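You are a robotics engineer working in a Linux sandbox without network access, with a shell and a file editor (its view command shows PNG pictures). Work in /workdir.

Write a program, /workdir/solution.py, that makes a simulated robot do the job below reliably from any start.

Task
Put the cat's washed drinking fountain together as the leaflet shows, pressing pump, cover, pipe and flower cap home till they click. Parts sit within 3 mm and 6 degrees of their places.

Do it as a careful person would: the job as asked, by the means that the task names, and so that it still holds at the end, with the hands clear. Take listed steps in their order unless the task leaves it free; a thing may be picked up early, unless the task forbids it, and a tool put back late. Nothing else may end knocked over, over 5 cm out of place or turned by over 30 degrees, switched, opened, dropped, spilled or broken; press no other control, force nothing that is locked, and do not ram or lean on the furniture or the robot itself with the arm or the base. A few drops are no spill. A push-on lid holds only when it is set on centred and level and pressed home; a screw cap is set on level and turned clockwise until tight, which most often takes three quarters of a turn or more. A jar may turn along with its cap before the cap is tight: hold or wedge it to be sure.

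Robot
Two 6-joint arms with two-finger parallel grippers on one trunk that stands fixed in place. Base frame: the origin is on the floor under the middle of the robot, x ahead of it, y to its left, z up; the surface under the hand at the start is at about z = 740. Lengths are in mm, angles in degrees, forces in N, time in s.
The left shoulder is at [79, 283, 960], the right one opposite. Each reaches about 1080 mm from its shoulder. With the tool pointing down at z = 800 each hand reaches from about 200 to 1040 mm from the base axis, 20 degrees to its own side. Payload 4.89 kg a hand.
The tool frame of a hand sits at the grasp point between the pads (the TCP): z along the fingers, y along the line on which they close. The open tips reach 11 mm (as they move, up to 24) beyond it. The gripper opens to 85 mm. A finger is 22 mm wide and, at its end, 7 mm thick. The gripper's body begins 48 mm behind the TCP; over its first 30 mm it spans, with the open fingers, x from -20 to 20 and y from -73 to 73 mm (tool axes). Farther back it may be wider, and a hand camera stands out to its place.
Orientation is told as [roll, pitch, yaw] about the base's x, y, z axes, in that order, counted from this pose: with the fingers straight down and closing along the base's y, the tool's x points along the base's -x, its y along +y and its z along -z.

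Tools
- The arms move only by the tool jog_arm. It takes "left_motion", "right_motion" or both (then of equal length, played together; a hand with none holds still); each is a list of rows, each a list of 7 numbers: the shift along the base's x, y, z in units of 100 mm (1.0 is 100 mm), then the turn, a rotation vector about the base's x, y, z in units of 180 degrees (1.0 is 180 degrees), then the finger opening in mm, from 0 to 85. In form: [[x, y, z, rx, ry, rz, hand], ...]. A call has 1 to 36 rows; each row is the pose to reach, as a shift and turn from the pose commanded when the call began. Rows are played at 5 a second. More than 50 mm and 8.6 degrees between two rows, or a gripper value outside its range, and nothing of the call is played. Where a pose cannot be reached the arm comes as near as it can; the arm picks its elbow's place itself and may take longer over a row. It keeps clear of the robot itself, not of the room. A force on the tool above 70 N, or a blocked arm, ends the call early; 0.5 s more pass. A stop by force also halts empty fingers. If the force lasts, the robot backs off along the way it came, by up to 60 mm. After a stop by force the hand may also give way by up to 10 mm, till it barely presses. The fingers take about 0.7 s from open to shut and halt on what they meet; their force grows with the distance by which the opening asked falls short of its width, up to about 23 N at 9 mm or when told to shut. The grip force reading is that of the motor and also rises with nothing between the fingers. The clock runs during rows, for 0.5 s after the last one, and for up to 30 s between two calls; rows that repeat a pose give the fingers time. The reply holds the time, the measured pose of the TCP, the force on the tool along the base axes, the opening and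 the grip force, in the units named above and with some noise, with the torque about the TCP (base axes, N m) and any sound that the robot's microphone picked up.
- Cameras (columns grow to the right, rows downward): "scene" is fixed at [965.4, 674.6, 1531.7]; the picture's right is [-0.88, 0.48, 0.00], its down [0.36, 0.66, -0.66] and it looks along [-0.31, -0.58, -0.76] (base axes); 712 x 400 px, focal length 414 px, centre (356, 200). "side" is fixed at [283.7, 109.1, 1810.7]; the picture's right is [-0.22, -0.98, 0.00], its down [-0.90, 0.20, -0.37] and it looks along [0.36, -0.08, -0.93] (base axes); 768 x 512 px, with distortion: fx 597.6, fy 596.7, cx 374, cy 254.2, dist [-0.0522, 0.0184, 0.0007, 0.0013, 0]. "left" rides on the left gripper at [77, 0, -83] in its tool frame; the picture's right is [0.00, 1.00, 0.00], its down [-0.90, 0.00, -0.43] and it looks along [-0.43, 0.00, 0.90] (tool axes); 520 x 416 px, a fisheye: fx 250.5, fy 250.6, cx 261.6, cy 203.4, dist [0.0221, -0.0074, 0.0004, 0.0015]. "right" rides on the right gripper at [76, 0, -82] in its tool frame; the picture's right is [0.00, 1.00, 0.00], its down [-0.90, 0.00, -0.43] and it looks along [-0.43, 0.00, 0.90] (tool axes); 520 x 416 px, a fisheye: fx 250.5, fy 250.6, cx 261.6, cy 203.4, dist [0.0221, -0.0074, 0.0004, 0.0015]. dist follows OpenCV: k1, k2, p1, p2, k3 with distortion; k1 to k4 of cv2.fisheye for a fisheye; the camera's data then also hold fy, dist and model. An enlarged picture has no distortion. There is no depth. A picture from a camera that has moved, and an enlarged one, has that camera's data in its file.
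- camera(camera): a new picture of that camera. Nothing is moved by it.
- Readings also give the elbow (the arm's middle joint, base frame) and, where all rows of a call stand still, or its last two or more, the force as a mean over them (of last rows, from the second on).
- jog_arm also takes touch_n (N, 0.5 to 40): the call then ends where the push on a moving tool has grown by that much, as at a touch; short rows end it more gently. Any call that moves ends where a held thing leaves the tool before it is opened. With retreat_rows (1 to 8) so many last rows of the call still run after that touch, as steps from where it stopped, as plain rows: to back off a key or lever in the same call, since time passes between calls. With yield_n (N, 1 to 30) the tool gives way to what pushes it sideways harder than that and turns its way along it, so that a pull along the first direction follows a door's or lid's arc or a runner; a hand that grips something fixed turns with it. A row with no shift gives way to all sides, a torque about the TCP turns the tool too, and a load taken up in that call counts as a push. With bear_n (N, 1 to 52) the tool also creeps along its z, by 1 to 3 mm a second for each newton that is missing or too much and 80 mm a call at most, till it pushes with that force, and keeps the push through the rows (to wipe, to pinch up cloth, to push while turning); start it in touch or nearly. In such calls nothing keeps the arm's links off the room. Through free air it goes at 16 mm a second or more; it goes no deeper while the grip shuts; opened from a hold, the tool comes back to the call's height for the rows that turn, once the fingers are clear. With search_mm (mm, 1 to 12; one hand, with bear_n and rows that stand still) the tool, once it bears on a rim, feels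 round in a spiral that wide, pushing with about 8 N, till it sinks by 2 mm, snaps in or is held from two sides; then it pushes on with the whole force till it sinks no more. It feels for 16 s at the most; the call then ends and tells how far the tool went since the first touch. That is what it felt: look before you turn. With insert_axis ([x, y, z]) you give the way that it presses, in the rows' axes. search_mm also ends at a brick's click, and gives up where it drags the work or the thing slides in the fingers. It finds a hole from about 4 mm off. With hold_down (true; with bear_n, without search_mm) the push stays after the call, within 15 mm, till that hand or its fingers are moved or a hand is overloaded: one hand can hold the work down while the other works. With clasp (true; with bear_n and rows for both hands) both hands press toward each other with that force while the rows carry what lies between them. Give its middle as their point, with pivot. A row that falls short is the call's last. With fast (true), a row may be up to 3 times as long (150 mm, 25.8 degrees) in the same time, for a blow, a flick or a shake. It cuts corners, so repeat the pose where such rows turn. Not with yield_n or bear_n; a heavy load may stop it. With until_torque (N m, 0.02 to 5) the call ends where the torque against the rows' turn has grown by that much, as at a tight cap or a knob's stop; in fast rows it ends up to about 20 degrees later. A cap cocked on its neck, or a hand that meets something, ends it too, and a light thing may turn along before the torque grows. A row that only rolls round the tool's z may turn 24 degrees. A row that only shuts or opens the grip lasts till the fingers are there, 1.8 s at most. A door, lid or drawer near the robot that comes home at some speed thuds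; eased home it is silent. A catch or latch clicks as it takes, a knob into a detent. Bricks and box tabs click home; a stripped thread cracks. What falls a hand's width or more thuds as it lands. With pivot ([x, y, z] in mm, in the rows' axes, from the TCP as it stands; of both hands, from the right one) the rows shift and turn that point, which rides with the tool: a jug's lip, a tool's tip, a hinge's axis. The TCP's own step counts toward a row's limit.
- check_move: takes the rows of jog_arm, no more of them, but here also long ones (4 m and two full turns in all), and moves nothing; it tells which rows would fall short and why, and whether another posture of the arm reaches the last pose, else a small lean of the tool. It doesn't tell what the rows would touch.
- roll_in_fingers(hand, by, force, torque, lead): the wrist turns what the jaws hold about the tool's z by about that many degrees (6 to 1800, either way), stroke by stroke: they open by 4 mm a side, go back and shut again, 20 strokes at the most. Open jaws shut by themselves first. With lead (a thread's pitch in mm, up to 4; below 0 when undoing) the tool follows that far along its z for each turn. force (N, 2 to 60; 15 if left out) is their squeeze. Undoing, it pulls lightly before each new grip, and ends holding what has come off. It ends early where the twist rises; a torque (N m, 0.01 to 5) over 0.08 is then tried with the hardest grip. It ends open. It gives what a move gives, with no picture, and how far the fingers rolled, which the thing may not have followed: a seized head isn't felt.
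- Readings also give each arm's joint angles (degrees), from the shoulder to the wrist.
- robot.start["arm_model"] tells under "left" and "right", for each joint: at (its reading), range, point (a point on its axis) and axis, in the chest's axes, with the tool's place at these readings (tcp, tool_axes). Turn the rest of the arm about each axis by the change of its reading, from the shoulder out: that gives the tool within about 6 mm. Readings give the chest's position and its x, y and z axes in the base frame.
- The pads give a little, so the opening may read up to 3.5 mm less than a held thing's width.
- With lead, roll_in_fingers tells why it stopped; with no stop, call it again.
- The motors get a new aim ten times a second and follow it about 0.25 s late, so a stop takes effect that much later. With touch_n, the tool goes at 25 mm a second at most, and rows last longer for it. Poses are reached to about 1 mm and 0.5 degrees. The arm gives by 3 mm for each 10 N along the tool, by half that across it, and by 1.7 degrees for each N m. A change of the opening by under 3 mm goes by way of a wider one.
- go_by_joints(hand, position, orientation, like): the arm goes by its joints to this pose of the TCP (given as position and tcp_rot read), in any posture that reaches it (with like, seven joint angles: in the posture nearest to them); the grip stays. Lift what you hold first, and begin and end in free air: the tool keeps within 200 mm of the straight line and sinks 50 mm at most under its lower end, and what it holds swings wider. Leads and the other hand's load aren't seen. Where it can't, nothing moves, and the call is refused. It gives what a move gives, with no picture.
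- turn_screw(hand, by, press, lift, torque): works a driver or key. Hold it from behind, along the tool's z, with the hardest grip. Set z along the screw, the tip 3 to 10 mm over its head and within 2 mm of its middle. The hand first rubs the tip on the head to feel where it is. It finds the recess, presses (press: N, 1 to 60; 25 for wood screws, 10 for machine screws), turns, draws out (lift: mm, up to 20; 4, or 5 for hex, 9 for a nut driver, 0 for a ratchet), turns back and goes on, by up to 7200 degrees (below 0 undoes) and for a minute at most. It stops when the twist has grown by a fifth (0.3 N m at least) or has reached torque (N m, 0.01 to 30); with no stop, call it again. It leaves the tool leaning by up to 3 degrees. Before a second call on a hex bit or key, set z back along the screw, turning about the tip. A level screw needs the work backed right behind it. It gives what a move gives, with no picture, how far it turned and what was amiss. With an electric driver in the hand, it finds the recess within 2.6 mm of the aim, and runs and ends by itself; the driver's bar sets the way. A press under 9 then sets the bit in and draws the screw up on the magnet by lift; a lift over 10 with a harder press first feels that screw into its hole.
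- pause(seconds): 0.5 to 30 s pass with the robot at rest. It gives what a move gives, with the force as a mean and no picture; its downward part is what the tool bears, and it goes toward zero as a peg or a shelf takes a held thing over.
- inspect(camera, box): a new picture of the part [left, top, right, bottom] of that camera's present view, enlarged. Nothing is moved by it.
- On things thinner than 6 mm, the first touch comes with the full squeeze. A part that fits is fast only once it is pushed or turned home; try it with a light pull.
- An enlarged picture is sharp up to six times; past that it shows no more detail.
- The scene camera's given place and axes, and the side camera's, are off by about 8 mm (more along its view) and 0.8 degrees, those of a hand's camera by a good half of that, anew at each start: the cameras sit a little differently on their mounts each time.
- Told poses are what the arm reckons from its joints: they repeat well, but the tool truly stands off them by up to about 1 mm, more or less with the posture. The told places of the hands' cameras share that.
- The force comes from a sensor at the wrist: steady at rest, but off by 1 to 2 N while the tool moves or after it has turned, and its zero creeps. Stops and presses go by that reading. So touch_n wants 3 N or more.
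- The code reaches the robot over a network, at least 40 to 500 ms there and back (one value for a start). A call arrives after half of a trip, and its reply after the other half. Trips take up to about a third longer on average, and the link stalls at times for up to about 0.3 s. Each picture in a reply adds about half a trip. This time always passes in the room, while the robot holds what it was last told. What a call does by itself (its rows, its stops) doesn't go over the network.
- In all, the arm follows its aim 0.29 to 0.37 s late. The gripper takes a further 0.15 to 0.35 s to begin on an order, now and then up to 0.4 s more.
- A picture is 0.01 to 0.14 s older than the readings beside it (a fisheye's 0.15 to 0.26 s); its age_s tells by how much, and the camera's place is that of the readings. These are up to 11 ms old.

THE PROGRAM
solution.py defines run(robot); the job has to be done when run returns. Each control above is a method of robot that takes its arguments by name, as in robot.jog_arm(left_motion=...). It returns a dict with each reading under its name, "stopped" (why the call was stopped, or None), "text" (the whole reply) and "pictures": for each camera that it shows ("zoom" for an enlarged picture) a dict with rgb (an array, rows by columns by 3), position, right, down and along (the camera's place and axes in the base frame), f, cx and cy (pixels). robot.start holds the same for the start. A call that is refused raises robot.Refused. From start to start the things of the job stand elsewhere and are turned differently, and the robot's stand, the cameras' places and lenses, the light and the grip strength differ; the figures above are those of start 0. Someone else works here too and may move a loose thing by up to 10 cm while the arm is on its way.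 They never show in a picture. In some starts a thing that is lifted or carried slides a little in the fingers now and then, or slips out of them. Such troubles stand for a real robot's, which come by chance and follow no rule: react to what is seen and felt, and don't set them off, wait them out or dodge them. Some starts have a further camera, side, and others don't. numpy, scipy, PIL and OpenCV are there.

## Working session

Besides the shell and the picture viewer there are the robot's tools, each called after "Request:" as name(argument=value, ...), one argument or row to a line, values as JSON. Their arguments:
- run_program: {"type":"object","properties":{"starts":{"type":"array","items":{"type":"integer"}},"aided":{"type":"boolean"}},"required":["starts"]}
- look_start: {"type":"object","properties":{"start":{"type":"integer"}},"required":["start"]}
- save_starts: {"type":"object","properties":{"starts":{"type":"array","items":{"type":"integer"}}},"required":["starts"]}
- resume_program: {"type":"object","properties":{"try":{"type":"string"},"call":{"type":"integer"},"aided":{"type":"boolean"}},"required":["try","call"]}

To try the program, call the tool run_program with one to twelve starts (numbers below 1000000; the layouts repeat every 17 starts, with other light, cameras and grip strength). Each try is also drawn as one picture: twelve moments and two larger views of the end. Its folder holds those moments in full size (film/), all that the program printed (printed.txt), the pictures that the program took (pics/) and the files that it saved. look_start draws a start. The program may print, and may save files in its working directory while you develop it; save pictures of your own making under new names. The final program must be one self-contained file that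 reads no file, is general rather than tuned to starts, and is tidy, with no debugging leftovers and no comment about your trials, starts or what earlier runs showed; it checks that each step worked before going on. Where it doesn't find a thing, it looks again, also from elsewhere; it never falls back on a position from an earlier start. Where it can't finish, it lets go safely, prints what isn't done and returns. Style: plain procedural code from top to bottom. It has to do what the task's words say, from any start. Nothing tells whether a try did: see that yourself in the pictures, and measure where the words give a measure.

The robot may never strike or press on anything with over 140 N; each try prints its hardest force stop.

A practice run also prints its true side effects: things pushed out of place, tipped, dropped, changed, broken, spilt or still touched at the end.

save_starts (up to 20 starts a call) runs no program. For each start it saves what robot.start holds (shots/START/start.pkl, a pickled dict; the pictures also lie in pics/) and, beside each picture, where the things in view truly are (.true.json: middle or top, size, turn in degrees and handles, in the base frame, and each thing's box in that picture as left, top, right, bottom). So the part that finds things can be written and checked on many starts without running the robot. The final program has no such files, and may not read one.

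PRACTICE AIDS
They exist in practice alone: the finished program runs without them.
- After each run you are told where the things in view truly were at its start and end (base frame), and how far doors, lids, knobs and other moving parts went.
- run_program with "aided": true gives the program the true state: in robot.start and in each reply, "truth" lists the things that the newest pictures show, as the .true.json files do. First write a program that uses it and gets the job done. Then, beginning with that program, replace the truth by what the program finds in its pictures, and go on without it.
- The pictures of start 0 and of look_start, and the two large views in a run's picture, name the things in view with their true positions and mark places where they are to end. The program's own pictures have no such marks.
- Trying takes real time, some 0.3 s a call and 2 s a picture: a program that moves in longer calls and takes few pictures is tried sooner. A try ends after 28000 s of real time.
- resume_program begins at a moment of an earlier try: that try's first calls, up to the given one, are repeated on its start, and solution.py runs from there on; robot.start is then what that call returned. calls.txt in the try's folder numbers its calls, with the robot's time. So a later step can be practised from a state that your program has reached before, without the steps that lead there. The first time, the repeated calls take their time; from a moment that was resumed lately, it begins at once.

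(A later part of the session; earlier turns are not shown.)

```bash
cd /workdir; cat src/3_vision.py src/4_find.py
```

```text
# ---------------------------------------------------------------- pictures

def told_camera(picture):
    axes = np.column_stack([picture["right"], picture["down"], picture["along"]])
    return frame(picture["position"], Rotation.from_matrix(axes).as_matrix())


def new_view(picture, camera, tool=None, opening=None):
    """A picture with its camera's pose and, for a hand camera, the hand that stands in its way."""
    return {"picture": picture, "camera": camera, "tool": tool, "opening": opening, "fields": {},
            "image": cv2.GaussianBlur(picture["rgb"].astype(np.float32), (0, 0), 0.7)}


def lens_pixels(picture, local):
    x, y, z = np.moveaxis(local, -1, 0)
    r = np.maximum(np.hypot(x, y), 1e-9)
    fisheye = picture.get("model") == "fisheye"
    t = np.arctan2(r, z) if fisheye else r / np.maximum(z, 0.2 * r)
    terms = picture.get("dist", ())[:4 if fisheye else 2]
    scale = t * (1 + sum(k * np.minimum(t, 1.3) ** (2 * i + 2) for i, k in enumerate(terms))) / r
    return np.stack([picture["cx"] + picture["f"] * x * scale,
                     picture["cy"] + picture.get("fy", picture["f"]) * y * scale], -1)


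def pixels(view, points):
    return lens_pixels(view["picture"], carry(inverse(view["camera"]), points))


def pixel_size(view, point):
    return np.linalg.norm(point - view["camera"][:3, 3]) / view["picture"]["f"]


def in_sight(view, points):
    """Which points lie in the picture and clear of the hand."""
    picture, uv = view["picture"], pixels(view, points)
    seen = ((uv > 3) & (uv < np.array(picture["rgb"].shape[1::-1]) - 3)).all(-1)
    if picture.get("model") == "fisheye":
        seen &= np.linalg.norm(uv - [picture["cx"], picture["cy"]], axis=-1) < 1.05 * picture["f"]
    if view["tool"] is not None:
        back = inverse(view["tool"])
        seen &= ~hidden_by_hand(view["opening"], carry(back, points), carry(back, view["camera"][:3, 3]))
    return seen


def sample(image, uv):
    at = (uv - 0.5).astype(np.float32)
    return cv2.remap(image, at[..., 0], at[..., 1], cv2.INTER_LINEAR, borderMode=cv2.BORDER_REPLICATE)


def from_above(view, points):
    """The picture laid out on a grid of points, and where it shows them."""
    return sample(view["image"], pixels(view, points)), in_sight(view, points)


def edge_field(image, floor=1.5):
    """Sharp edges as complex numbers: strength up to one, at twice the angle of their normal."""
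    gx, gy = cv2.Sobel(image, cv2.CV_32F, 1, 0) / 8, cv2.Sobel(image, cv2.CV_32F, 0, 1) / 8
    field = (gx * gx - gy * gy).mean(-1) + 2j * (gx * gy).mean(-1)
    slope = np.sqrt(abs(field))
    ridge = np.maximum(slope - cv2.GaussianBlur(slope, (0, 0), 2.0) - 0.2, 0)
    return field / (abs(field) + 1e-6) * ridge / (ridge + floor)


def blurred(field, sigma):
    return cv2.GaussianBlur(field.real, (0, 0), sigma) + 1j * cv2.GaussianBlur(field.imag, (0, 0), sigma)


def shown_edges(view, kind, pose, others=(), every=1):
    """A part's visible edge points (its own frame), their pixels and their normals in the picture."""
    eye = view["camera"][:3, 3]
    edges = outline(kind, carry(inverse(pose), eye), every)
    points = carry(pose, edges[:, :3])
    seen = in_sight(view, points)
    for other, other_pose in others:
        back = inverse(other_pose)
        seen &= ~hidden_by(SHAPES[other]["profile"], carry(back, points), carry(back, eye))
    share, edges, uv = seen.sum() / max(len(seen), 1), edges[seen], pixels(view, points[seen])
    cells = np.floor(uv * pixel_size(view, pose[:3, 3]) / (0.9 * every ** 0.5)) @ [1, 10000]
    apart = np.unique(cells, return_index=True)[1]
    edges, uv = edges[apart], uv[apart]
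    along = unit(pixels(view, carry(pose, edges[:, :3] + 0.05 * edges[:, 3:])) - uv)
    return edges[:, :3], uv, along[:, ::-1] * [-1, 1], share


def nearest_edges(view, uv, normals, reach):
    """For each pixel: how far along its normal a like-running edge lies, and how clear that is."""
    steps = np.arange(-int(reach) - 2.0, int(reach) + 3.0)
    line = uv[:, None] + steps[:, None] * normals[:, None]
    aside = 1.5 * normals[:, None, ::-1] * [-1, 1]
    before, centre, after = (sample(view["image"], line + k * aside) for k in (-1, 0, 1))
    mean = (before + centre + after) / 3
    slope = np.linalg.norm(mean[:, 2:] - mean[:, :-2], axis=2) / 3.46
    crosswise = np.linalg.norm(after - before, axis=2)[:, 2:-2] / 5.2
    peak = slope[:, 1:-1]
    clear = (peak >= slope[:, :-2]) & (peak > slope[:, 2:]) & (peak > 1.3) & (crosswise < 0.4 * peak + 0.4)
    strength = np.where(clear, peak / (peak + 2.5), 0)
    best = (strength ** 2 * np.exp(-1.4 * (steps[2:-2] / reach) ** 2)).argmax(1)
    rows = np.arange(len(uv))
    a, b, c = (slope[rows, best + k] for k in range(3))
    offset = steps[best + 2] + np.clip(0.5 * (a - c) / np.minimum(a - 2 * b + c, -1e-6), -1, 1)
    return offset, strength[rows, best]


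def solve(misses, values, weights, scale, spreads):
    """Robust least squares for values that are expected within their spreads of zero."""
    now = misses(values)
    slopes = np.column_stack([(misses(values + 1e-3 * e) - now) / 1e-3 for e in np.eye(len(values))])
    prior, step = 1 / np.square(spreads), np.zeros(len(values))
    for _ in range(4):
        trust = weights / (1 + ((now + slopes @ step) / scale) ** 2) / scale ** 2
        step = -np.linalg.solve(slopes.T @ (slopes * trust[:, None]) + np.diag(prior),
                                slopes.T @ (trust * now) + prior * values)
    return values + step


def matches(view, kind, pose, reach, others=()):
    """Pairs a part's edge points with the picture's edges within reach (pixels)."""
    points, uv, normals, _ = shown_edges(view, kind, pose, others)
    if len(points) < 12:
        return np.zeros((0, 3)), np.zeros((0, 2)), np.zeros((0, 2)), np.zeros(0)
    offset, strength = nearest_edges(view, uv, normals, reach)
    return points, uv + offset[:, None] * normals, normals, strength


def refine(view, kind, pose, spreads, reaches, others=(), values=np.zeros(6)):
    """Pulls a pose onto the picture's edges. Spreads: shift along and turn about x, y and z."""
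    middle = middle_of(kind, pose)

    def moved(v):
        return shifted(turned_about(pose, middle, v[3:]), v[:3])

    for reach in reaches:
        reach = max(reach / pixel_size(view, middle), 1.6)
        points, found, normals, strength = matches(view, kind, moved(values), reach, others)
        if strength.sum() < 5:
            break
        values = solve(lambda v: ((pixels(view, carry(moved(v), points)) - found) * normals).sum(1),
                       values, strength * min(1, 60 / strength.sum()), reach / 3, spreads)
    return moved(values)


def support(view, kind, pose, others=()):
    """The share of a part's edges that the picture bears out, from 0 to 1."""
    points, uv, normals, share = shown_edges(view, kind, pose, others)
    if len(points) < 12:
        return 0.0
    near = max(0.2 / pixel_size(view, pose[:3, 3]), 0.7)
    offset, strength = nearest_edges(view, uv, normals, 1.5 * near)
    return np.mean(np.sqrt(strength) * np.exp(-0.5 * (offset / near) ** 2)) * min(1, share / 0.3)


def edges_at(view, grain, point):
    """The view's edge field with pixels of about that size, and by how much it is shrunk."""
    shrink = max(1, round(grain / pixel_size(view, point)))
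    if shrink not in view["fields"]:
        small = cv2.resize(view["image"], None, fx=1 / shrink, fy=1 / shrink, interpolation=cv2.INTER_AREA)
        view["fields"][shrink] = blurred(edge_field(small), 1.0).astype(np.complex64)
    return view["fields"][shrink], shrink


def search(view, kind, guesses, within, plane=UP, others=()):
    """Slides each guessed pose in a plane over the picture's edges; gives scores and poses, best first."""
    centre = middle_of(kind, guesses[0])
    field, shrink = edges_at(view, np.clip(span_of(kind) / 40, 0.5, 1.5), centre)
    pad = int(within / pixel_size(view, centre) / shrink) + 1
    windows = np.lib.stride_tricks.sliding_window_view(np.pad(field, pad + 1), (2 * pad + 1,) * 2)
    flat = turn(swing(UP, plane))[:, :2].T
    per_mm = pixels(view, centre + flat) - pixels(view, centre)
    found = []
    for guess in guesses:
        _, uv, normals, share = shown_edges(view, kind, guess, others, every=3)
        if len(uv) < 8:
            continue
        column, row = (uv / shrink).astype(int).T + 1
        phase = ((normals[:, 0] - 1j * normals[:, 1]) ** 2).astype(np.complex64)
        score = np.tensordot(phase, windows[row, column], 1).real / len(uv) * min(1, share / 0.5)
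        best = np.array(np.unravel_index(score.argmax(), score.shape))[::-1]
        found.append((score.max(), shifted(guess, np.linalg.solve(per_mm.T, (best - pad) * shrink) @ flat)))
    return sorted(found, key=lambda fit: -fit[0])


def snap(view, kind, pose, spreads, others=()):
    pose = refine(view, kind, pose, spreads, (2.0, 1.5, 1.1, 0.8, 0.5, 0.35, 0.35), others)
    return support(view, kind, pose, others), pose


def polish(view, kind, fit, spreads, others=()):
    """Hops out of a fit that has caught on a neighbour of the right edge."""
    for _ in range(3):
        start = fit
        sight = middle_of(kind, fit[1]) - view["camera"][:3, 3]
        hops = [sight / SHAPES[kind]["radius"], view["camera"][:3, 0], view["camera"][:3, 1]]
        for hop in hops + [-h for h in hops]:
            pose = refine(view, kind, start[1], spreads, (0.7, 0.7, 0.5, 0.35), others, np.r_[1.2 * hop, 0, 0, 0])
            fit = max(fit, (support(view, kind, pose, others), pose), key=lambda f: f[0])
        if fit[0] < start[0] + 0.02:
            break
    return fit


def best_fit(view, kind, guesses, within, spreads, plane=UP, others=(), keep=4):
    """Searches round the guesses and refines; gives the support and the pose."""
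    rough = search(view, kind, guesses, within, plane, others)[:keep]
    fits = [(0.0, guesses[0])] + [snap(view, kind, pose, spreads, others) for _, pose in rough]
    return polish(view, kind, max(fits, key=lambda fit: fit[0]), spreads, others)


def fit_mount(views, bowl):
    """From views of the bowl: how a hand camera stands off its told pose, and the bowl's pose."""
    told = [view["camera"] for view in views]
    spreads = np.r_[[5] * 3, [0.5] * 3, [20] * 3, [0.25] * (3 * len(views))]

    def bowl_in(v, i):
        true = told[i] @ frame(v[:3], turn(v[3:6]))
        return told[i] @ inverse(true) @ shifted(bowl, v[6:9] + v[9 + 3 * i:12 + 3 * i])

    def misses(v):
        return np.concatenate([((pixels(views[i], carry(bowl_in(v, i), points)) - found) * normals).sum(1)
                               for i, (points, found, normals, _) in enumerate(pairs)])

    values = np.zeros(len(spreads))
    pairs = [matches(view, "bowl", view["bowl"], 2) for view in views]
    for scale in (30, 8, 2, 1, 0.6, 0.6, 0.5, 0.5):
        values = solve(misses, values, 0.2 * np.concatenate([pair[3] for pair in pairs]), scale, spreads)
        if scale <= 2:
            pairs = [matches(view, "bowl", bowl_in(values, i), 3 * scale) for i, view in enumerate(views)]
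    quality = min(support(view, "bowl", bowl_in(values, i)) for i, view in enumerate(views))
    return frame(values[:3], turn(values[3:6])), shifted(bowl, values[6:9]), quality


def tealness(rgb):
    r, g, b = np.moveaxis(rgb, -1, 0)
    return np.clip((np.minimum(g, b + 10) - r) / (g + 20) * 5 - 0.2, 0, 1) * (b < 1.35 * g + 10)


def bowl_places(views):
    """Where a teal disc of the bowl's size shows in the views, the likeliest first."""
    points = grid(np.arange(150, 1200, 6.0), np.arange(-900, 900, 6.0), TABLE_Z + 55)
    radius = np.linalg.norm(grid(*[np.arange(-126, 127, 6.0)] * 2, 0), axis=-1)
    disc, rim = radius < 80, (radius > 100) & (radius < 125)
    score = np.zeros(points.shape[:2], np.float32)
    for view in views:
        image, seen = from_above(view, points)
        teal = (tealness(image) * seen).astype(np.float32)
        score += np.maximum(cv2.filter2D(teal, -1, disc / disc.sum() - rim / rim.sum()), 0)
    peaks = (score == ndimage.maximum_filter(score, 21)) & (score > 0.1)
    return [np.r_[p[:2], TABLE_Z + BOARD_SIZE[2]] for p in points[peaks][np.argsort(-score[peaks])][:3]]


def fit_board(views, bowl):
    """The grey board under the bowl on the wooden table: x to its right end, y to its back."""
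    cell = 4.0
    steps = np.arange(-680, 681, cell)
    points = grid(bowl[0, 3] + steps, bowl[1, 3] + steps, bowl[2, 3])
    wood, count = np.zeros(points.shape[:2]), np.zeros(points.shape[:2])
    for view in views:
        image, seen = from_above(view, points)
        warmth = (image[..., 0] - image[..., 2]) / (image.sum(-1) + 30)
        near = seen & (np.linalg.norm(points - bowl[:3, 3], axis=-1) < 150) & (tealness(image) < 0.1)
        if near.sum() > 100:
            wood += seen * np.clip((warmth - np.percentile(warmth[near], 35)) / 0.04 - 1, -1, 1)
            count += seen
    wood = (wood / np.maximum(count, 1)).astype(np.float32)
    offsets = grid(*[np.arange(-448, 449, cell)] * 2, 0)

    def placed(yaw):
        outside = (abs(offsets @ turn([0, 0, yaw]))[..., :2] - BOARD_SIZE[:2] / 2).max(-1)
        strips = (np.sign(outside) * (abs(outside) < 16)).astype(np.float32)
        score = cv2.matchTemplate(wood, strips, cv2.TM_CCORR) / abs(strips).sum()
        row, column = np.array(np.unravel_index(score.argmax(), score.shape)) + len(offsets) // 2
        return score.max(), yaw, points[row, column]

    rough = max(map(placed, np.arange(0, 180, 3.0)), key=lambda p: p[0])
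    score, yaw, centre = max(map(placed, rough[1] + np.arange(-2, 2.1, 0.25)), key=lambda p: p[0])
    if toward(yaw + 90) @ centre < 0:
        yaw += 180
    return score, frame(centre, turn([0, 0, wrap(yaw)]))



def refine_board(views, board):
    """Pulls the board's outline onto the edges in sharper views."""
    x, y, _ = BOARD_SIZE / 2
    rim = trace([(x, y, 0), (-x, y, 0), (-x, -y, 0), (x, -y, 0), (x, y, 0)], 6.0)
    outward = np.cross(rim[:, 3:], UP)

    def moved(v):
        return board @ frame([v[0], v[1], 0], turn([0, 0, v[2]]))

    values = np.zeros(3)
    for reach in (9, 5, 3):
        pairs = []
        for view in views:
            flank = ((carry(inverse(board), view["camera"][:3, 3]) - rim[:, :3]) * outward).sum(1) > 0
            points = rim[:, :3] - np.outer(flank, UP) * BOARD_SIZE[2]
            seen = in_sight(view, carry(moved(values), points))
            if seen.sum() > 8:
                uv, ahead = (pixels(view, carry(moved(values), points + k * rim[:, 3:])[seen]) for k in (0, 1))
                normals = unit(ahead - uv)[:, ::-1] * [-1, 1]
                offset, strength = nearest_edges(view, uv, normals, reach / pixel_size(view, view["aim"]))
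                pairs.append((view, points[seen], uv + offset[:, None] * normals, normals, strength))
        values = solve(lambda v: np.concatenate([((pixels(view, carry(moved(v), points)) - found) * normals).sum(1)
                                                 for view, points, found, normals, _ in pairs]),
                       values, np.concatenate([pair[4] for pair in pairs]), reach / 2, (8, 8, 1))
    return moved(values)

# ---------------------------------------------------------------- finding loose parts

RESTING = (5, 5, 2, 4, 4, 8)


def beyond_board(board, points):
    """How far points lie outside the board's ends and outside its long sides."""
    return abs(carry(inverse(board), points)[..., :2]) - BOARD_SIZE[:2] / 2


def ground_under(board, points):
    return board[2, 3] - BOARD_SIZE[2] * (beyond_board(board, points).max(-1) > 0)


def side_stances(kind):
    """The tilts at which a part can lie on its side or on its head."""
    edges = SHAPES[kind]["edges"]
    section = np.column_stack([np.hypot(edges[:, 0], edges[:, 1]), edges[:, 2]])
    hull = cv2.convexHull(np.vstack([section, section * [-1, 1]]).astype(np.float32))[:, 0]
    tilts = []
    for a, b in zip(hull, np.roll(hull, -1, 0)):
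        tilt, foot = heading(b - a) % 360, ([0, SHAPES[kind]["height"] / 2] - a) @ unit(b - a)
        if 30 < tilt <= (100 if kind in REVERSIBLE else 180) and -1 < foot < np.linalg.norm(b - a) + 1 \
                and np.linalg.norm(b - a) > 0.3 * SHAPES[kind]["radius"]:
            tilts += [tilt] * all(abs(tilt - other) > 8 for other in tilts)
    return tilts


def resting_poses(board, kind, point, fallen=False):
    """The ways in which a part may rest near a point: upright, aslant on the board's edge or fallen over."""
    part, beyond = SHAPES[kind], beyond_board(board, point)
    top, table = board[2, 3], board[2, 3] - BOARD_SIZE[2]
    levels = [top] * bool(beyond.max() < 14) + [table] * bool(beyond.max() > -6)
    stances = [(np.zeros(3), level) for level in levels]
    for axis in np.flatnonzero(abs(beyond - 6) < part["radius"] + 4):
        outward = board[:3, axis] * np.sign(carry(inverse(board), point)[axis])
        least = np.degrees(np.arcsin(BOARD_SIZE[2] / 2 / part["radius"]))
        stances += [(tilt * np.cross(UP, outward), table) for tilt in least * np.array([1, 1.4, 1.8, 2.3]) if tilt < 52]
    if fallen:
        stances += [(tilt * toward(way), level) for level in levels for tilt in side_stances(kind)
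                    for way in range(0, 360, 15 if tilt < 170 else 360)]
    spins = max(1, round(np.radians(part["period"]) * part["radius"] / 4.5))
    poses = []
    for lean, level in stances:
        for spin in np.arange(spins) * part["period"] / spins:
            axes = turn(lean) @ turn([0, 0, spin])
            foot = np.r_[point[:2] - axes[:2, 2] * part["height"] / 2, level - (part["edges"][:, :3] @ axes[2]).min()]
            poses.append(frame(foot, axes))
    return poses


def looks_like(view, kind, point):
    """Whether a coloured part's hue shows near a point."""
    if SHAPES[kind]["hue"] is None:
        return True
    least, greatest, vivid = SHAPES[kind]["hue"]
    steps = np.linspace(-1, 1, 31) * (SHAPES[kind]["radius"] + 8)
    hsv = cv2.cvtColor(from_above(view, point + grid(steps, steps, 0))[0] / 255, cv2.COLOR_RGB2HSV)
    return np.mean((hsv[..., 0] > least) & (hsv[..., 0] < greatest) & (hsv[..., 1] > vivid)) > 0.02


def covers(parts, view, point):
    """Whether one of the parts stands where the view shows a point."""
    for kind, pose in parts:
        hull = cv2.convexHull(pixels(view, carry(pose, SHAPES[kind]["edges"][:, :3])).astype(np.float32))
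        if cv2.pointPolygonTest(hull, tuple(map(float, pixels(view, point))), False) > 0:
            return True
    return False


def busy_spots(board, views):
    """Points over the table round which edges run all ways, each with the view that shows it best."""
    ends = BOARD_SIZE[:2] / 2 + 130
    points = carry(board, grid(np.arange(-ends[0], ends[0], 2.0), np.arange(-ends[1], ends[1] - 60, 2.0), 10))
    middles, energies = [], []
    for view in views:
        field, shrink = edges_at(view, 0.7, view["aim"])
        sigma = 8.0 / shrink / pixel_size(view, view["aim"])
        energy = cv2.GaussianBlur(abs(field), (0, 0), sigma) - abs(blurred(field, sigma))
        seen = ndimage.binary_erosion(in_sight(view, points), iterations=4)
        energies.append(sample(energy, pixels(view, points) / shrink) * seen)
        middles.append(ndimage.distance_transform_edt(seen))
    spots = []
    for view, energy, middle in zip(views, energies, middles):
        peaks = (energy == ndimage.maximum_filter(energy, 15)) & (energy > 0.065)
        spots += [(view, point) for point in points[peaks & (middle > 0.75 * np.max(middles, 0))]]
    return spots


def find_parts(board, views, wanted, known):
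    """Looks in the views for the wanted kinds (one entry for each piece), away from the known parts."""
    found, missing, spots = [], list(wanted), busy_spots(board, views)
    for kinds, fallen in ((("tray", "lid"), False), (SHAPES, False), (SHAPES, True)):
        spots = [(view, point) for view, point in spots if not covers(known + found, view, point)]
        fits = []
        for kind in set(kinds) & set(missing):
            rough = []
            for view, point in spots:
                if looks_like(view, kind, point):
                    guesses = resting_poses(board, kind, along_sight(view, kind, point), fallen)
                    rough += [(*fit, view) for fit in search(view, kind, guesses, min(14 + 0.6 * span_of(kind), 36))[:2]]
            for _, pose, view in sorted(rough, key=lambda fit: -fit[0])[:4 + 4 * missing.count(kind)]:
                fits.append((*snap(view, kind, pose, RESTING), kind, view))
                note('cand', kind, fallen, round(_, 2), round(fits[-1][0], 2), middle_of(kind, pose).round())  #DBG
        for score, pose, kind, view in sorted(fits, key=lambda fit: -fit[0]):
            if kind in missing and score > 0.36 and not overlaps(known + found, kind, pose):
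                found.append((kind, pose))
                missing.remove(kind)
                note('found', kind, round(score, 2), middle_of(kind, pose).round(), round(tilt_of(pose)))  #DBG
    return found


def along_sight(view, kind, point):
    """The point on the same line of sight at the height where a standing part shows most edges."""
    sight = point - view["camera"][:3, 3]
    return point + sight / sight[2] * (0.75 * SHAPES[kind]["height"] - 10)


def overlaps(parts, kind, pose):
    return any(np.linalg.norm((middle_of(kind, pose) - middle_of(other, place))[:2])
               < max(SHAPES[kind]["radius"], SHAPES[other]["radius"]) for other, place in parts)
```

```bash
cd /workdir; cat src/5_motion.py src/6_plan.py
```

```text
# ---------------------------------------------------------------- the arms

def new_arm(start, hand):
    """An arm's dimensions from its model, and the place of its camera."""
    model = start["arm_model"][hand]
    point, across = np.array(model["point"]), np.array(model["axis"][1])
    base = np.array(start["chest position"]) + point[0] @ np.array(start["chest axes"])
    return {"base": base,
            "offset": (point[5] - point[0]) @ across,
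            "upper": np.linalg.norm(np.cross(point[3] - point[1], across)),
            "fore": np.linalg.norm(np.cross(point[4] - point[3], across)),
            "wrist": abs((point[6] - point[5]) @ model["axis"][5]),
            "hand": (model["tcp"] - point[5]) @ model["tool_axes"][2],
            "rest": frame([base[0] + 370, 1.15 * base[1], TABLE_Z + 390], tool_axes(0)),
            "lens": start["pictures"][hand],
            "mount": inverse(read_tool(start, hand)) @ told_camera(start["pictures"][hand]),
            "correction": np.eye(4), "ready": False, "aim": read_tool(start, hand), "opening": 85.0}


def read_tool(reply, hand):
    axes = Rotation.from_euler("xyz", reply[hand + "_tcp_rot"], degrees=True).as_matrix()
    return frame(reply[hand + "_position"], axes @ DOWN_AXES)


def tool_of(job, hand):
    return read_tool(job["reply"], hand)


def posture(arm, tool):
    """The arm's heading, its wrist's roll, its stretch (1 is straight) and its wrist's three corners."""
    centre = tool[:3, 3] - arm["hand"] * tool[:3, 2]
    out = centre - arm["base"]
    azimuth = heading(out) - np.degrees(np.arcsin(np.clip(arm["offset"] / np.hypot(out[0], out[1]), -1, 1)))
    across = toward(azimuth + 90)
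    link = unit(np.cross(tool[:3, 2], across))
    roll = np.degrees(np.arctan2(link @ tool[:3, 1], -link @ tool[:3, 0]))
    bend = centre - arm["wrist"] * link
    first = bend - arm["offset"] * across
    stretch = np.linalg.norm(first - arm["base"]) / (arm["upper"] + arm["fore"])
    return azimuth, roll, stretch, np.array([centre, bend, first])


def reaches(arm, tool):
    azimuth, roll, stretch, _ = posture(arm, tool)
    return abs(roll) < 160 and 0.24 < stretch < 0.985 and abs(tool[:3, 2] @ toward(azimuth + 90)) < 0.9


def path_between(arm, start, end, pace):
    """Poses on a straight line, gentle at both ends, turning the way that the wrist's range allows."""
    yaws, leans = [], []
    for pose in (start, end):
        (yaw, lean), (azimuth, roll, _, _) = yaw_and_lean(pose), posture(arm, pose)
        yaws.append(azimuth - roll + wrap(yaw - azimuth + roll))
        leans.append(lean)
    degrees = abs(yaws[1] - yaws[0]) + np.linalg.norm(leans[1] - leans[0])
    rows = int(max(np.linalg.norm(end[:3, 3] - start[:3, 3]) / pace, degrees / 8.4)) + 1
    shares = np.r_[np.arange(rows) + 0.5, rows] / rows
    return [frame(start[:3, 3] + (end[:3, 3] - start[:3, 3]) * s,
                  tool_axes(yaws[0] + (yaws[1] - yaws[0]) * s, leans[0] + (leans[1] - leans[0]) * s)) for s in shares]


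def apart(a, b):
    """How far apart two poses are; a degree counts as 2 mm."""
    return max(np.linalg.norm(a[:3, 3] - b[:3, 3]), 2 * np.linalg.norm(turn_vector(a[:3, :3] @ b[:3, :3].T)))


def jog(job, hand, poses, **limits):
    """Plays poses as the rows of one call, and keeps track of the pose that is commanded."""
    arm = job["arms"][hand]
    start, end = arm["aim"], poses[-1]
    rows = [[float(v) for v in (*(pose[:3, 3] - start[:3, 3]) / 100,
                                *turn_vector(pose[:3, :3] @ start[:3, :3].T) / 180, arm["opening"])] for pose in poses]
    job["reply"] = job["robot"].jog_arm(**{hand + "_motion": rows}, **limits)
    here = tool_of(job, hand)
    trust = 1.0 if job["reply"]["stopped"] or apart(here, end) > 10 else 0.3 * (apart(start, end) > 25)
    arm["aim"] = frame(end[:3, 3] + trust * (here[:3, 3] - end[:3, 3]),
                       turn(trust * turn_vector(here[:3, :3] @ end[:3, :3].T)) @ end[:3, :3])
    return job["reply"]


def move(job, hand, *stops, pace=47):
    """Takes the hand through free air from stop to stop."""
    arm, ahead, shortfalls = job["arms"][hand], list(stops), 0
    while ahead:
        here = arm["aim"]
        legs = [path_between(arm, a, b, pace) for a, b in zip([here] + ahead, ahead)]
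        poses = [pose for leg in legs for pose in leg] + [ahead[-1]]
        count = min(len(poses), 36)
        turns = [np.linalg.norm(turn_vector(pose[:3, :3] @ here[:3, :3].T)) for pose in poses[:count]]
        count = next((i for i, degrees in enumerate(turns) if degrees > 170), count)
        if jog(job, hand, poses[:count])["stopped"]:
            raise RuntimeError(f"the {hand} arm was stopped: {job['reply']['stopped']}")
        done = int((np.cumsum([len(leg) for leg in legs]) <= count).sum())
        if apart(tool_of(job, hand), poses[count - 1]) > 5:
            done, shortfalls = min(done, len(ahead) - 1), shortfalls + 1
        if shortfalls > 1:
            raise RuntimeError(f"the {hand} arm fell short of its pose")
        ahead = ahead[done:]


def set_fingers(job, hand, opening, rows=3):
    job["arms"][hand]["opening"] = float(np.clip(opening, 0, 85))
    return jog(job, hand, [job["arms"][hand]["aim"]] * rows)[hand + "_gripper_width"]


def hand_view(job, hand, picture):
    arm, told = job["arms"][hand], told_camera(picture)
    return new_view(picture, told @ arm["correction"], told @ inverse(arm["mount"]),
                    job["reply"][hand + "_gripper_width"])


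def look_wide(job, hand):
    return hand_view(job, hand, job["robot"].camera(camera=hand)["pictures"][hand])


def look_at(job, hand, point, radius):
    """An enlarged picture of a ball round a point, from where the hand is."""
    arm = job["arms"][hand]
    local = carry(inverse(tool_of(job, hand) @ arm["mount"] @ arm["correction"]), point)
    size = np.array(arm["lens"]["rgb"].shape[1::-1])
    centre = np.clip(lens_pixels(arm["lens"], local), 45, size - 45)
    half = max(arm["lens"]["f"] * np.arcsin(min(radius / np.linalg.norm(local), 0.75)), 38)
    box = np.r_[np.maximum(centre - half, 0), np.minimum(centre + half, size)]
    reply = job["robot"].inspect(camera=hand, box=[int(v) for v in box])
    return dict(hand_view(job, hand, reply["pictures"]["zoom"]), aim=point)


def vantage(arm, point, distance, yaw=0.0, pitch=0.0, roll=0.0):
    """A tool pose whose camera looks at a point, leaning as far as the arm's reach demands."""
    azimuth = posture(arm, frame(point, DOWN_AXES))[0]
    aim = carry(arm["mount"], [0, -0.15 * distance, distance])
    for extra in sorted(range(-50, 30, 5), key=abs):
        axes = turn((pitch + extra) * toward(azimuth + 90)) @ tool_axes(azimuth + yaw, roll * toward(azimuth))
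        pose = frame(point - axes @ aim, axes)
        if reaches(arm, pose) and posture(arm, pose)[2] < 0.97:
            return pose
    raise RuntimeError("a place to look from is out of reach")



def raised(tool):
    return shifted(tool, max(TRAVEL_Z - tool[2, 3], 0) * UP)


def park(job, hand):
    here, rest = tool_of(job, hand), job["arms"][hand]["rest"]
    if np.linalg.norm(here[:3, 3] - rest[:3, 3]) > 20:
        move(job, hand, raised(here), rest)


def travel(job, hand, *stops):
    """Parks the other hand, and goes up and over everything to the stops."""
    park(job, HANDS[hand == "left"])
    here = tool_of(job, hand)
    ends = [raised(pose) for pose in (here, stops[0]) if pose[2, 3] < TRAVEL_Z - 5]
    move(job, hand, *ends, *stops)


def settle(job, hand, goal):
    """Comes down onto a pose in short hops, since the joints stick at smaller steps, till it is met."""
    aside = 4 * toward(posture(job["arms"][hand], goal)[0] + 90)
    aim = goal
    for _ in range(3):
        over = shifted(aim, 9 * UP + aside)
        path = path_between(job["arms"][hand], job["arms"][hand]["aim"], over, 20)
        jog(job, hand, path + [over, shifted(aim, 3 * UP), aim, aim])
        miss = (goal[:3, 3] - tool_of(job, hand)[:3, 3]) * [1, 1, 0]
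        note('settle', miss, turn_vector(goal[:3, :3] @ tool_of(job, hand)[:3, :3].T))  #DBG
        if np.linalg.norm(miss) < 0.4:
            break
        aim = shifted(job["arms"][hand]["aim"], 0.9 * miss)


def feel_along(job, hand, way, distances, force):
    """Goes through those distances along a way; tells whether it met something."""
    start = job["arms"][hand]["aim"]
    return bool(jog(job, hand, [shifted(start, way * distance) for distance in distances], touch_n=force)["stopped"])

# ---------------------------------------------------------------- choosing a grip

# Width where it is held; height of the fingertips over its foot.
GRIPS = {"motor": (39.9, 8), "impeller": (21.9, 17.5), "cover": (39.7, 3), "sleeve": (58.7, 10), "pipe": (18, 52),
         "tray": (27.9, 10), "pod": (45.8, 6.5), "lid": (29.9, 11), "collar": (26, 4), "ring": (26, 4),
         "cap": (25.9, 2.5)}
NO_POINTS = np.zeros((0, 3))
CAMERA_BOXES = np.array([[(0, -14, -135), (62, 14, -88)], [(56, -21, -122), (102, 21, -70)]])


def grip_pose(kind, yaw, pitch):
    """The tool in a part's frame, pitched about the line on which the fingers close."""
    width, height = GRIPS[kind]
    axes = turn([0, 0, yaw]) @ turn([0, pitch, 0]) @ DOWN_AXES
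    aside = -np.clip(pitch / 3, -6, 6)
    rise = (11 - abs(aside)) * abs(np.sin(np.radians(pitch)))
    return frame((height + rise) * UP - axes @ [aside, 0, tip_reach(width)], axes)


def skin_of(parts, near):
    """Points all over those of the parts that are near a point."""
    points = np.vstack([carry(pose, SHAPES[kind]["skin"]) for kind, pose in parts] + [NO_POINTS])
    return points[np.linalg.norm(points - near, axis=1) < 190]


def gap_to(points, tool, boxes):
    """The least gap, up to 8 mm, between points and the hand on its way in along its own axis."""
    local, gap = carry(inverse(tool), points).T, 8.0
    for low, high in boxes:
        x, y, z = local[:, local[2] < high[2] + gap]
        beyond = np.array([np.maximum(low[0] - x, x - high[0]), np.maximum(low[1] - y, y - high[1]), z - high[2]])
        gap = np.sqrt(np.square(beyond.clip(0)).sum(0).min(initial=gap ** 2))
    return gap


def crowding(job, hand, tool, openings, own, others):
    """A cost for how near the hand comes to the part it takes, other parts, the ground, leaflet and robot."""
    board = job["board"]
    boxes = np.concatenate([hand_boxes(opening) for opening in openings] + [CAMERA_BOXES])
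    corners = carry(tool, np.concatenate([np.where(pick, boxes[:, 0], boxes[:, 1]) for pick in np.ndindex(2, 2, 2)]))
    wrist = posture(job["arms"][hand], tool)[3]
    outer = np.vstack([corners, wrist - 55 * UP + 30 * board[:3, 1], wrist + 60 * board[:3, 1]])
    behind = carry(inverse(board), outer)
    leaflet = 160 + 0.35 * behind[:, 2] - behind[:, 1]
    leaflet = np.maximum(leaflet + max(carry(inverse(board), tool[:3, 3])[1] - 115, 0), behind[:, 2] - 275).min()
    robot = np.maximum(outer[:, 0] - 175, outer[:, 2] - TABLE_Z - 100).min()
    ground = min((outer[:, 2] - ground_under(board, outer)).min(), gap_to(job["rim"], tool, boxes))
    gap = gap_to(others, tool, boxes)
    if min(leaflet, robot) < 0 or ground < 1.2 or gap < 1 or gap_to(own, tool, hand_boxes(openings[0])) < 0.7:
        return np.inf
    return 3 * max(7 - gap, 0) + 2 * max(2.5 - ground, 0) + 0.2 * max(25 - leaflet, 0)


def strain(arm, *tools):
    """A cost for poses near the ends of an arm's reach."""
    if not all(reaches(arm, tool) for tool in tools):
        return np.inf
    _, rolls, stretches, _ = zip(*(posture(arm, tool) for tool in tools))
    return 200 * max(max(stretches) - 0.94, 0) + 100 * max(0.3 - min(stretches), 0) + 0.02 * max(np.abs(rolls))


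def hover_over(grasp):
    back = -grasp[:3, 2]
    return shifted(grasp, back * max((TRAVEL_Z - grasp[2, 3]) / back[2], 60))


def best_setting(job, hand, kind, grip, seats, roll, others):
    """The cheapest way to set a gripped part on one of the seats: cost, tool pose and seat."""
    arm, width = job["arms"][hand], GRIPS[kind][0]
    tools = [seat @ grip for seat in seats]
    costs = [strain(arm, tool, raised(tool)) + 0.02 * abs(posture(arm, tool)[1] - roll) for tool in tools]
    options = [(np.inf, None, None)]
    for i in np.argsort(costs):
        if costs[i] == np.inf or len(options) > 4:
            break
        cost = costs[i] + crowding(job, hand, tools[i], (width + 9, width), NO_POINTS, others)
        options += [(cost, tools[i], seats[i])] * bool(cost < np.inf)
    return min(options, key=lambda option: option[0])


def plan_grip(job, kind, pose, seats, loose, pitches=range(-32, 33, 8)):
    """The hand, grasp and opening with which a part is best taken and brought to one of the seats."""
    width = GRIPS[kind][0]
    own, near = skin_of([(kind, pose)], pose[:3, 3]), skin_of(loose + job["built"], pose[:3, 3])
    round_seat = skin_of(loose + job["built"], seats[0][:3, 3])
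    downhill = heading(pose[2, :3]) if tilt_of(pose) > 5 else 0
    grips = [(pitch, grip_pose(kind, downhill + yaw, pitch)) for yaw in range(0, 360, 15) for pitch in pitches]
    options = []
    for hand, arm in job["arms"].items():
        for pitch, grip in grips:
            grasp = pose @ grip
            lean = angle_between(-grasp[:3, 2], UP)
            if arm["ready"] and lean < 62:
                cost = 0.5 * abs(pitch) + 0.25 * lean + strain(arm, grasp, raised(grasp), hover_over(grasp))
                options.append((cost + 3 * (hand != job["hand"]), hand, grip))
    takes, best = [], np.inf
    for cost, hand, grip in sorted(options, key=lambda option: option[0]):
        if cost == np.inf or cost > best + 25:
            break
        for play in (14, 8):
            total = cost + 14 - play + crowding(job, hand, pose @ grip, (width + play, width), own, near)
            takes += [(total, hand, grip, width + play)] * bool(total < np.inf)
            best = min(best, total)
            if total < cost + 6:
                break
    plans = []
    for cost, hand, grip, opening in sorted(takes, key=lambda take: take[0]):
        roll = posture(job["arms"][hand], pose @ grip)[1]
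        more, setting, seat = best_setting(job, hand, kind, grip, seats, roll, round_seat)
        if more < np.inf:
            plans.append({"cost": cost + more, "hand": hand, "grasp": pose @ grip, "opening": opening,
                          "setting": setting, "seat": seat})
        if len(plans) > 9:
            break
    return min(plans, key=lambda plan: plan["cost"], default=None)
```

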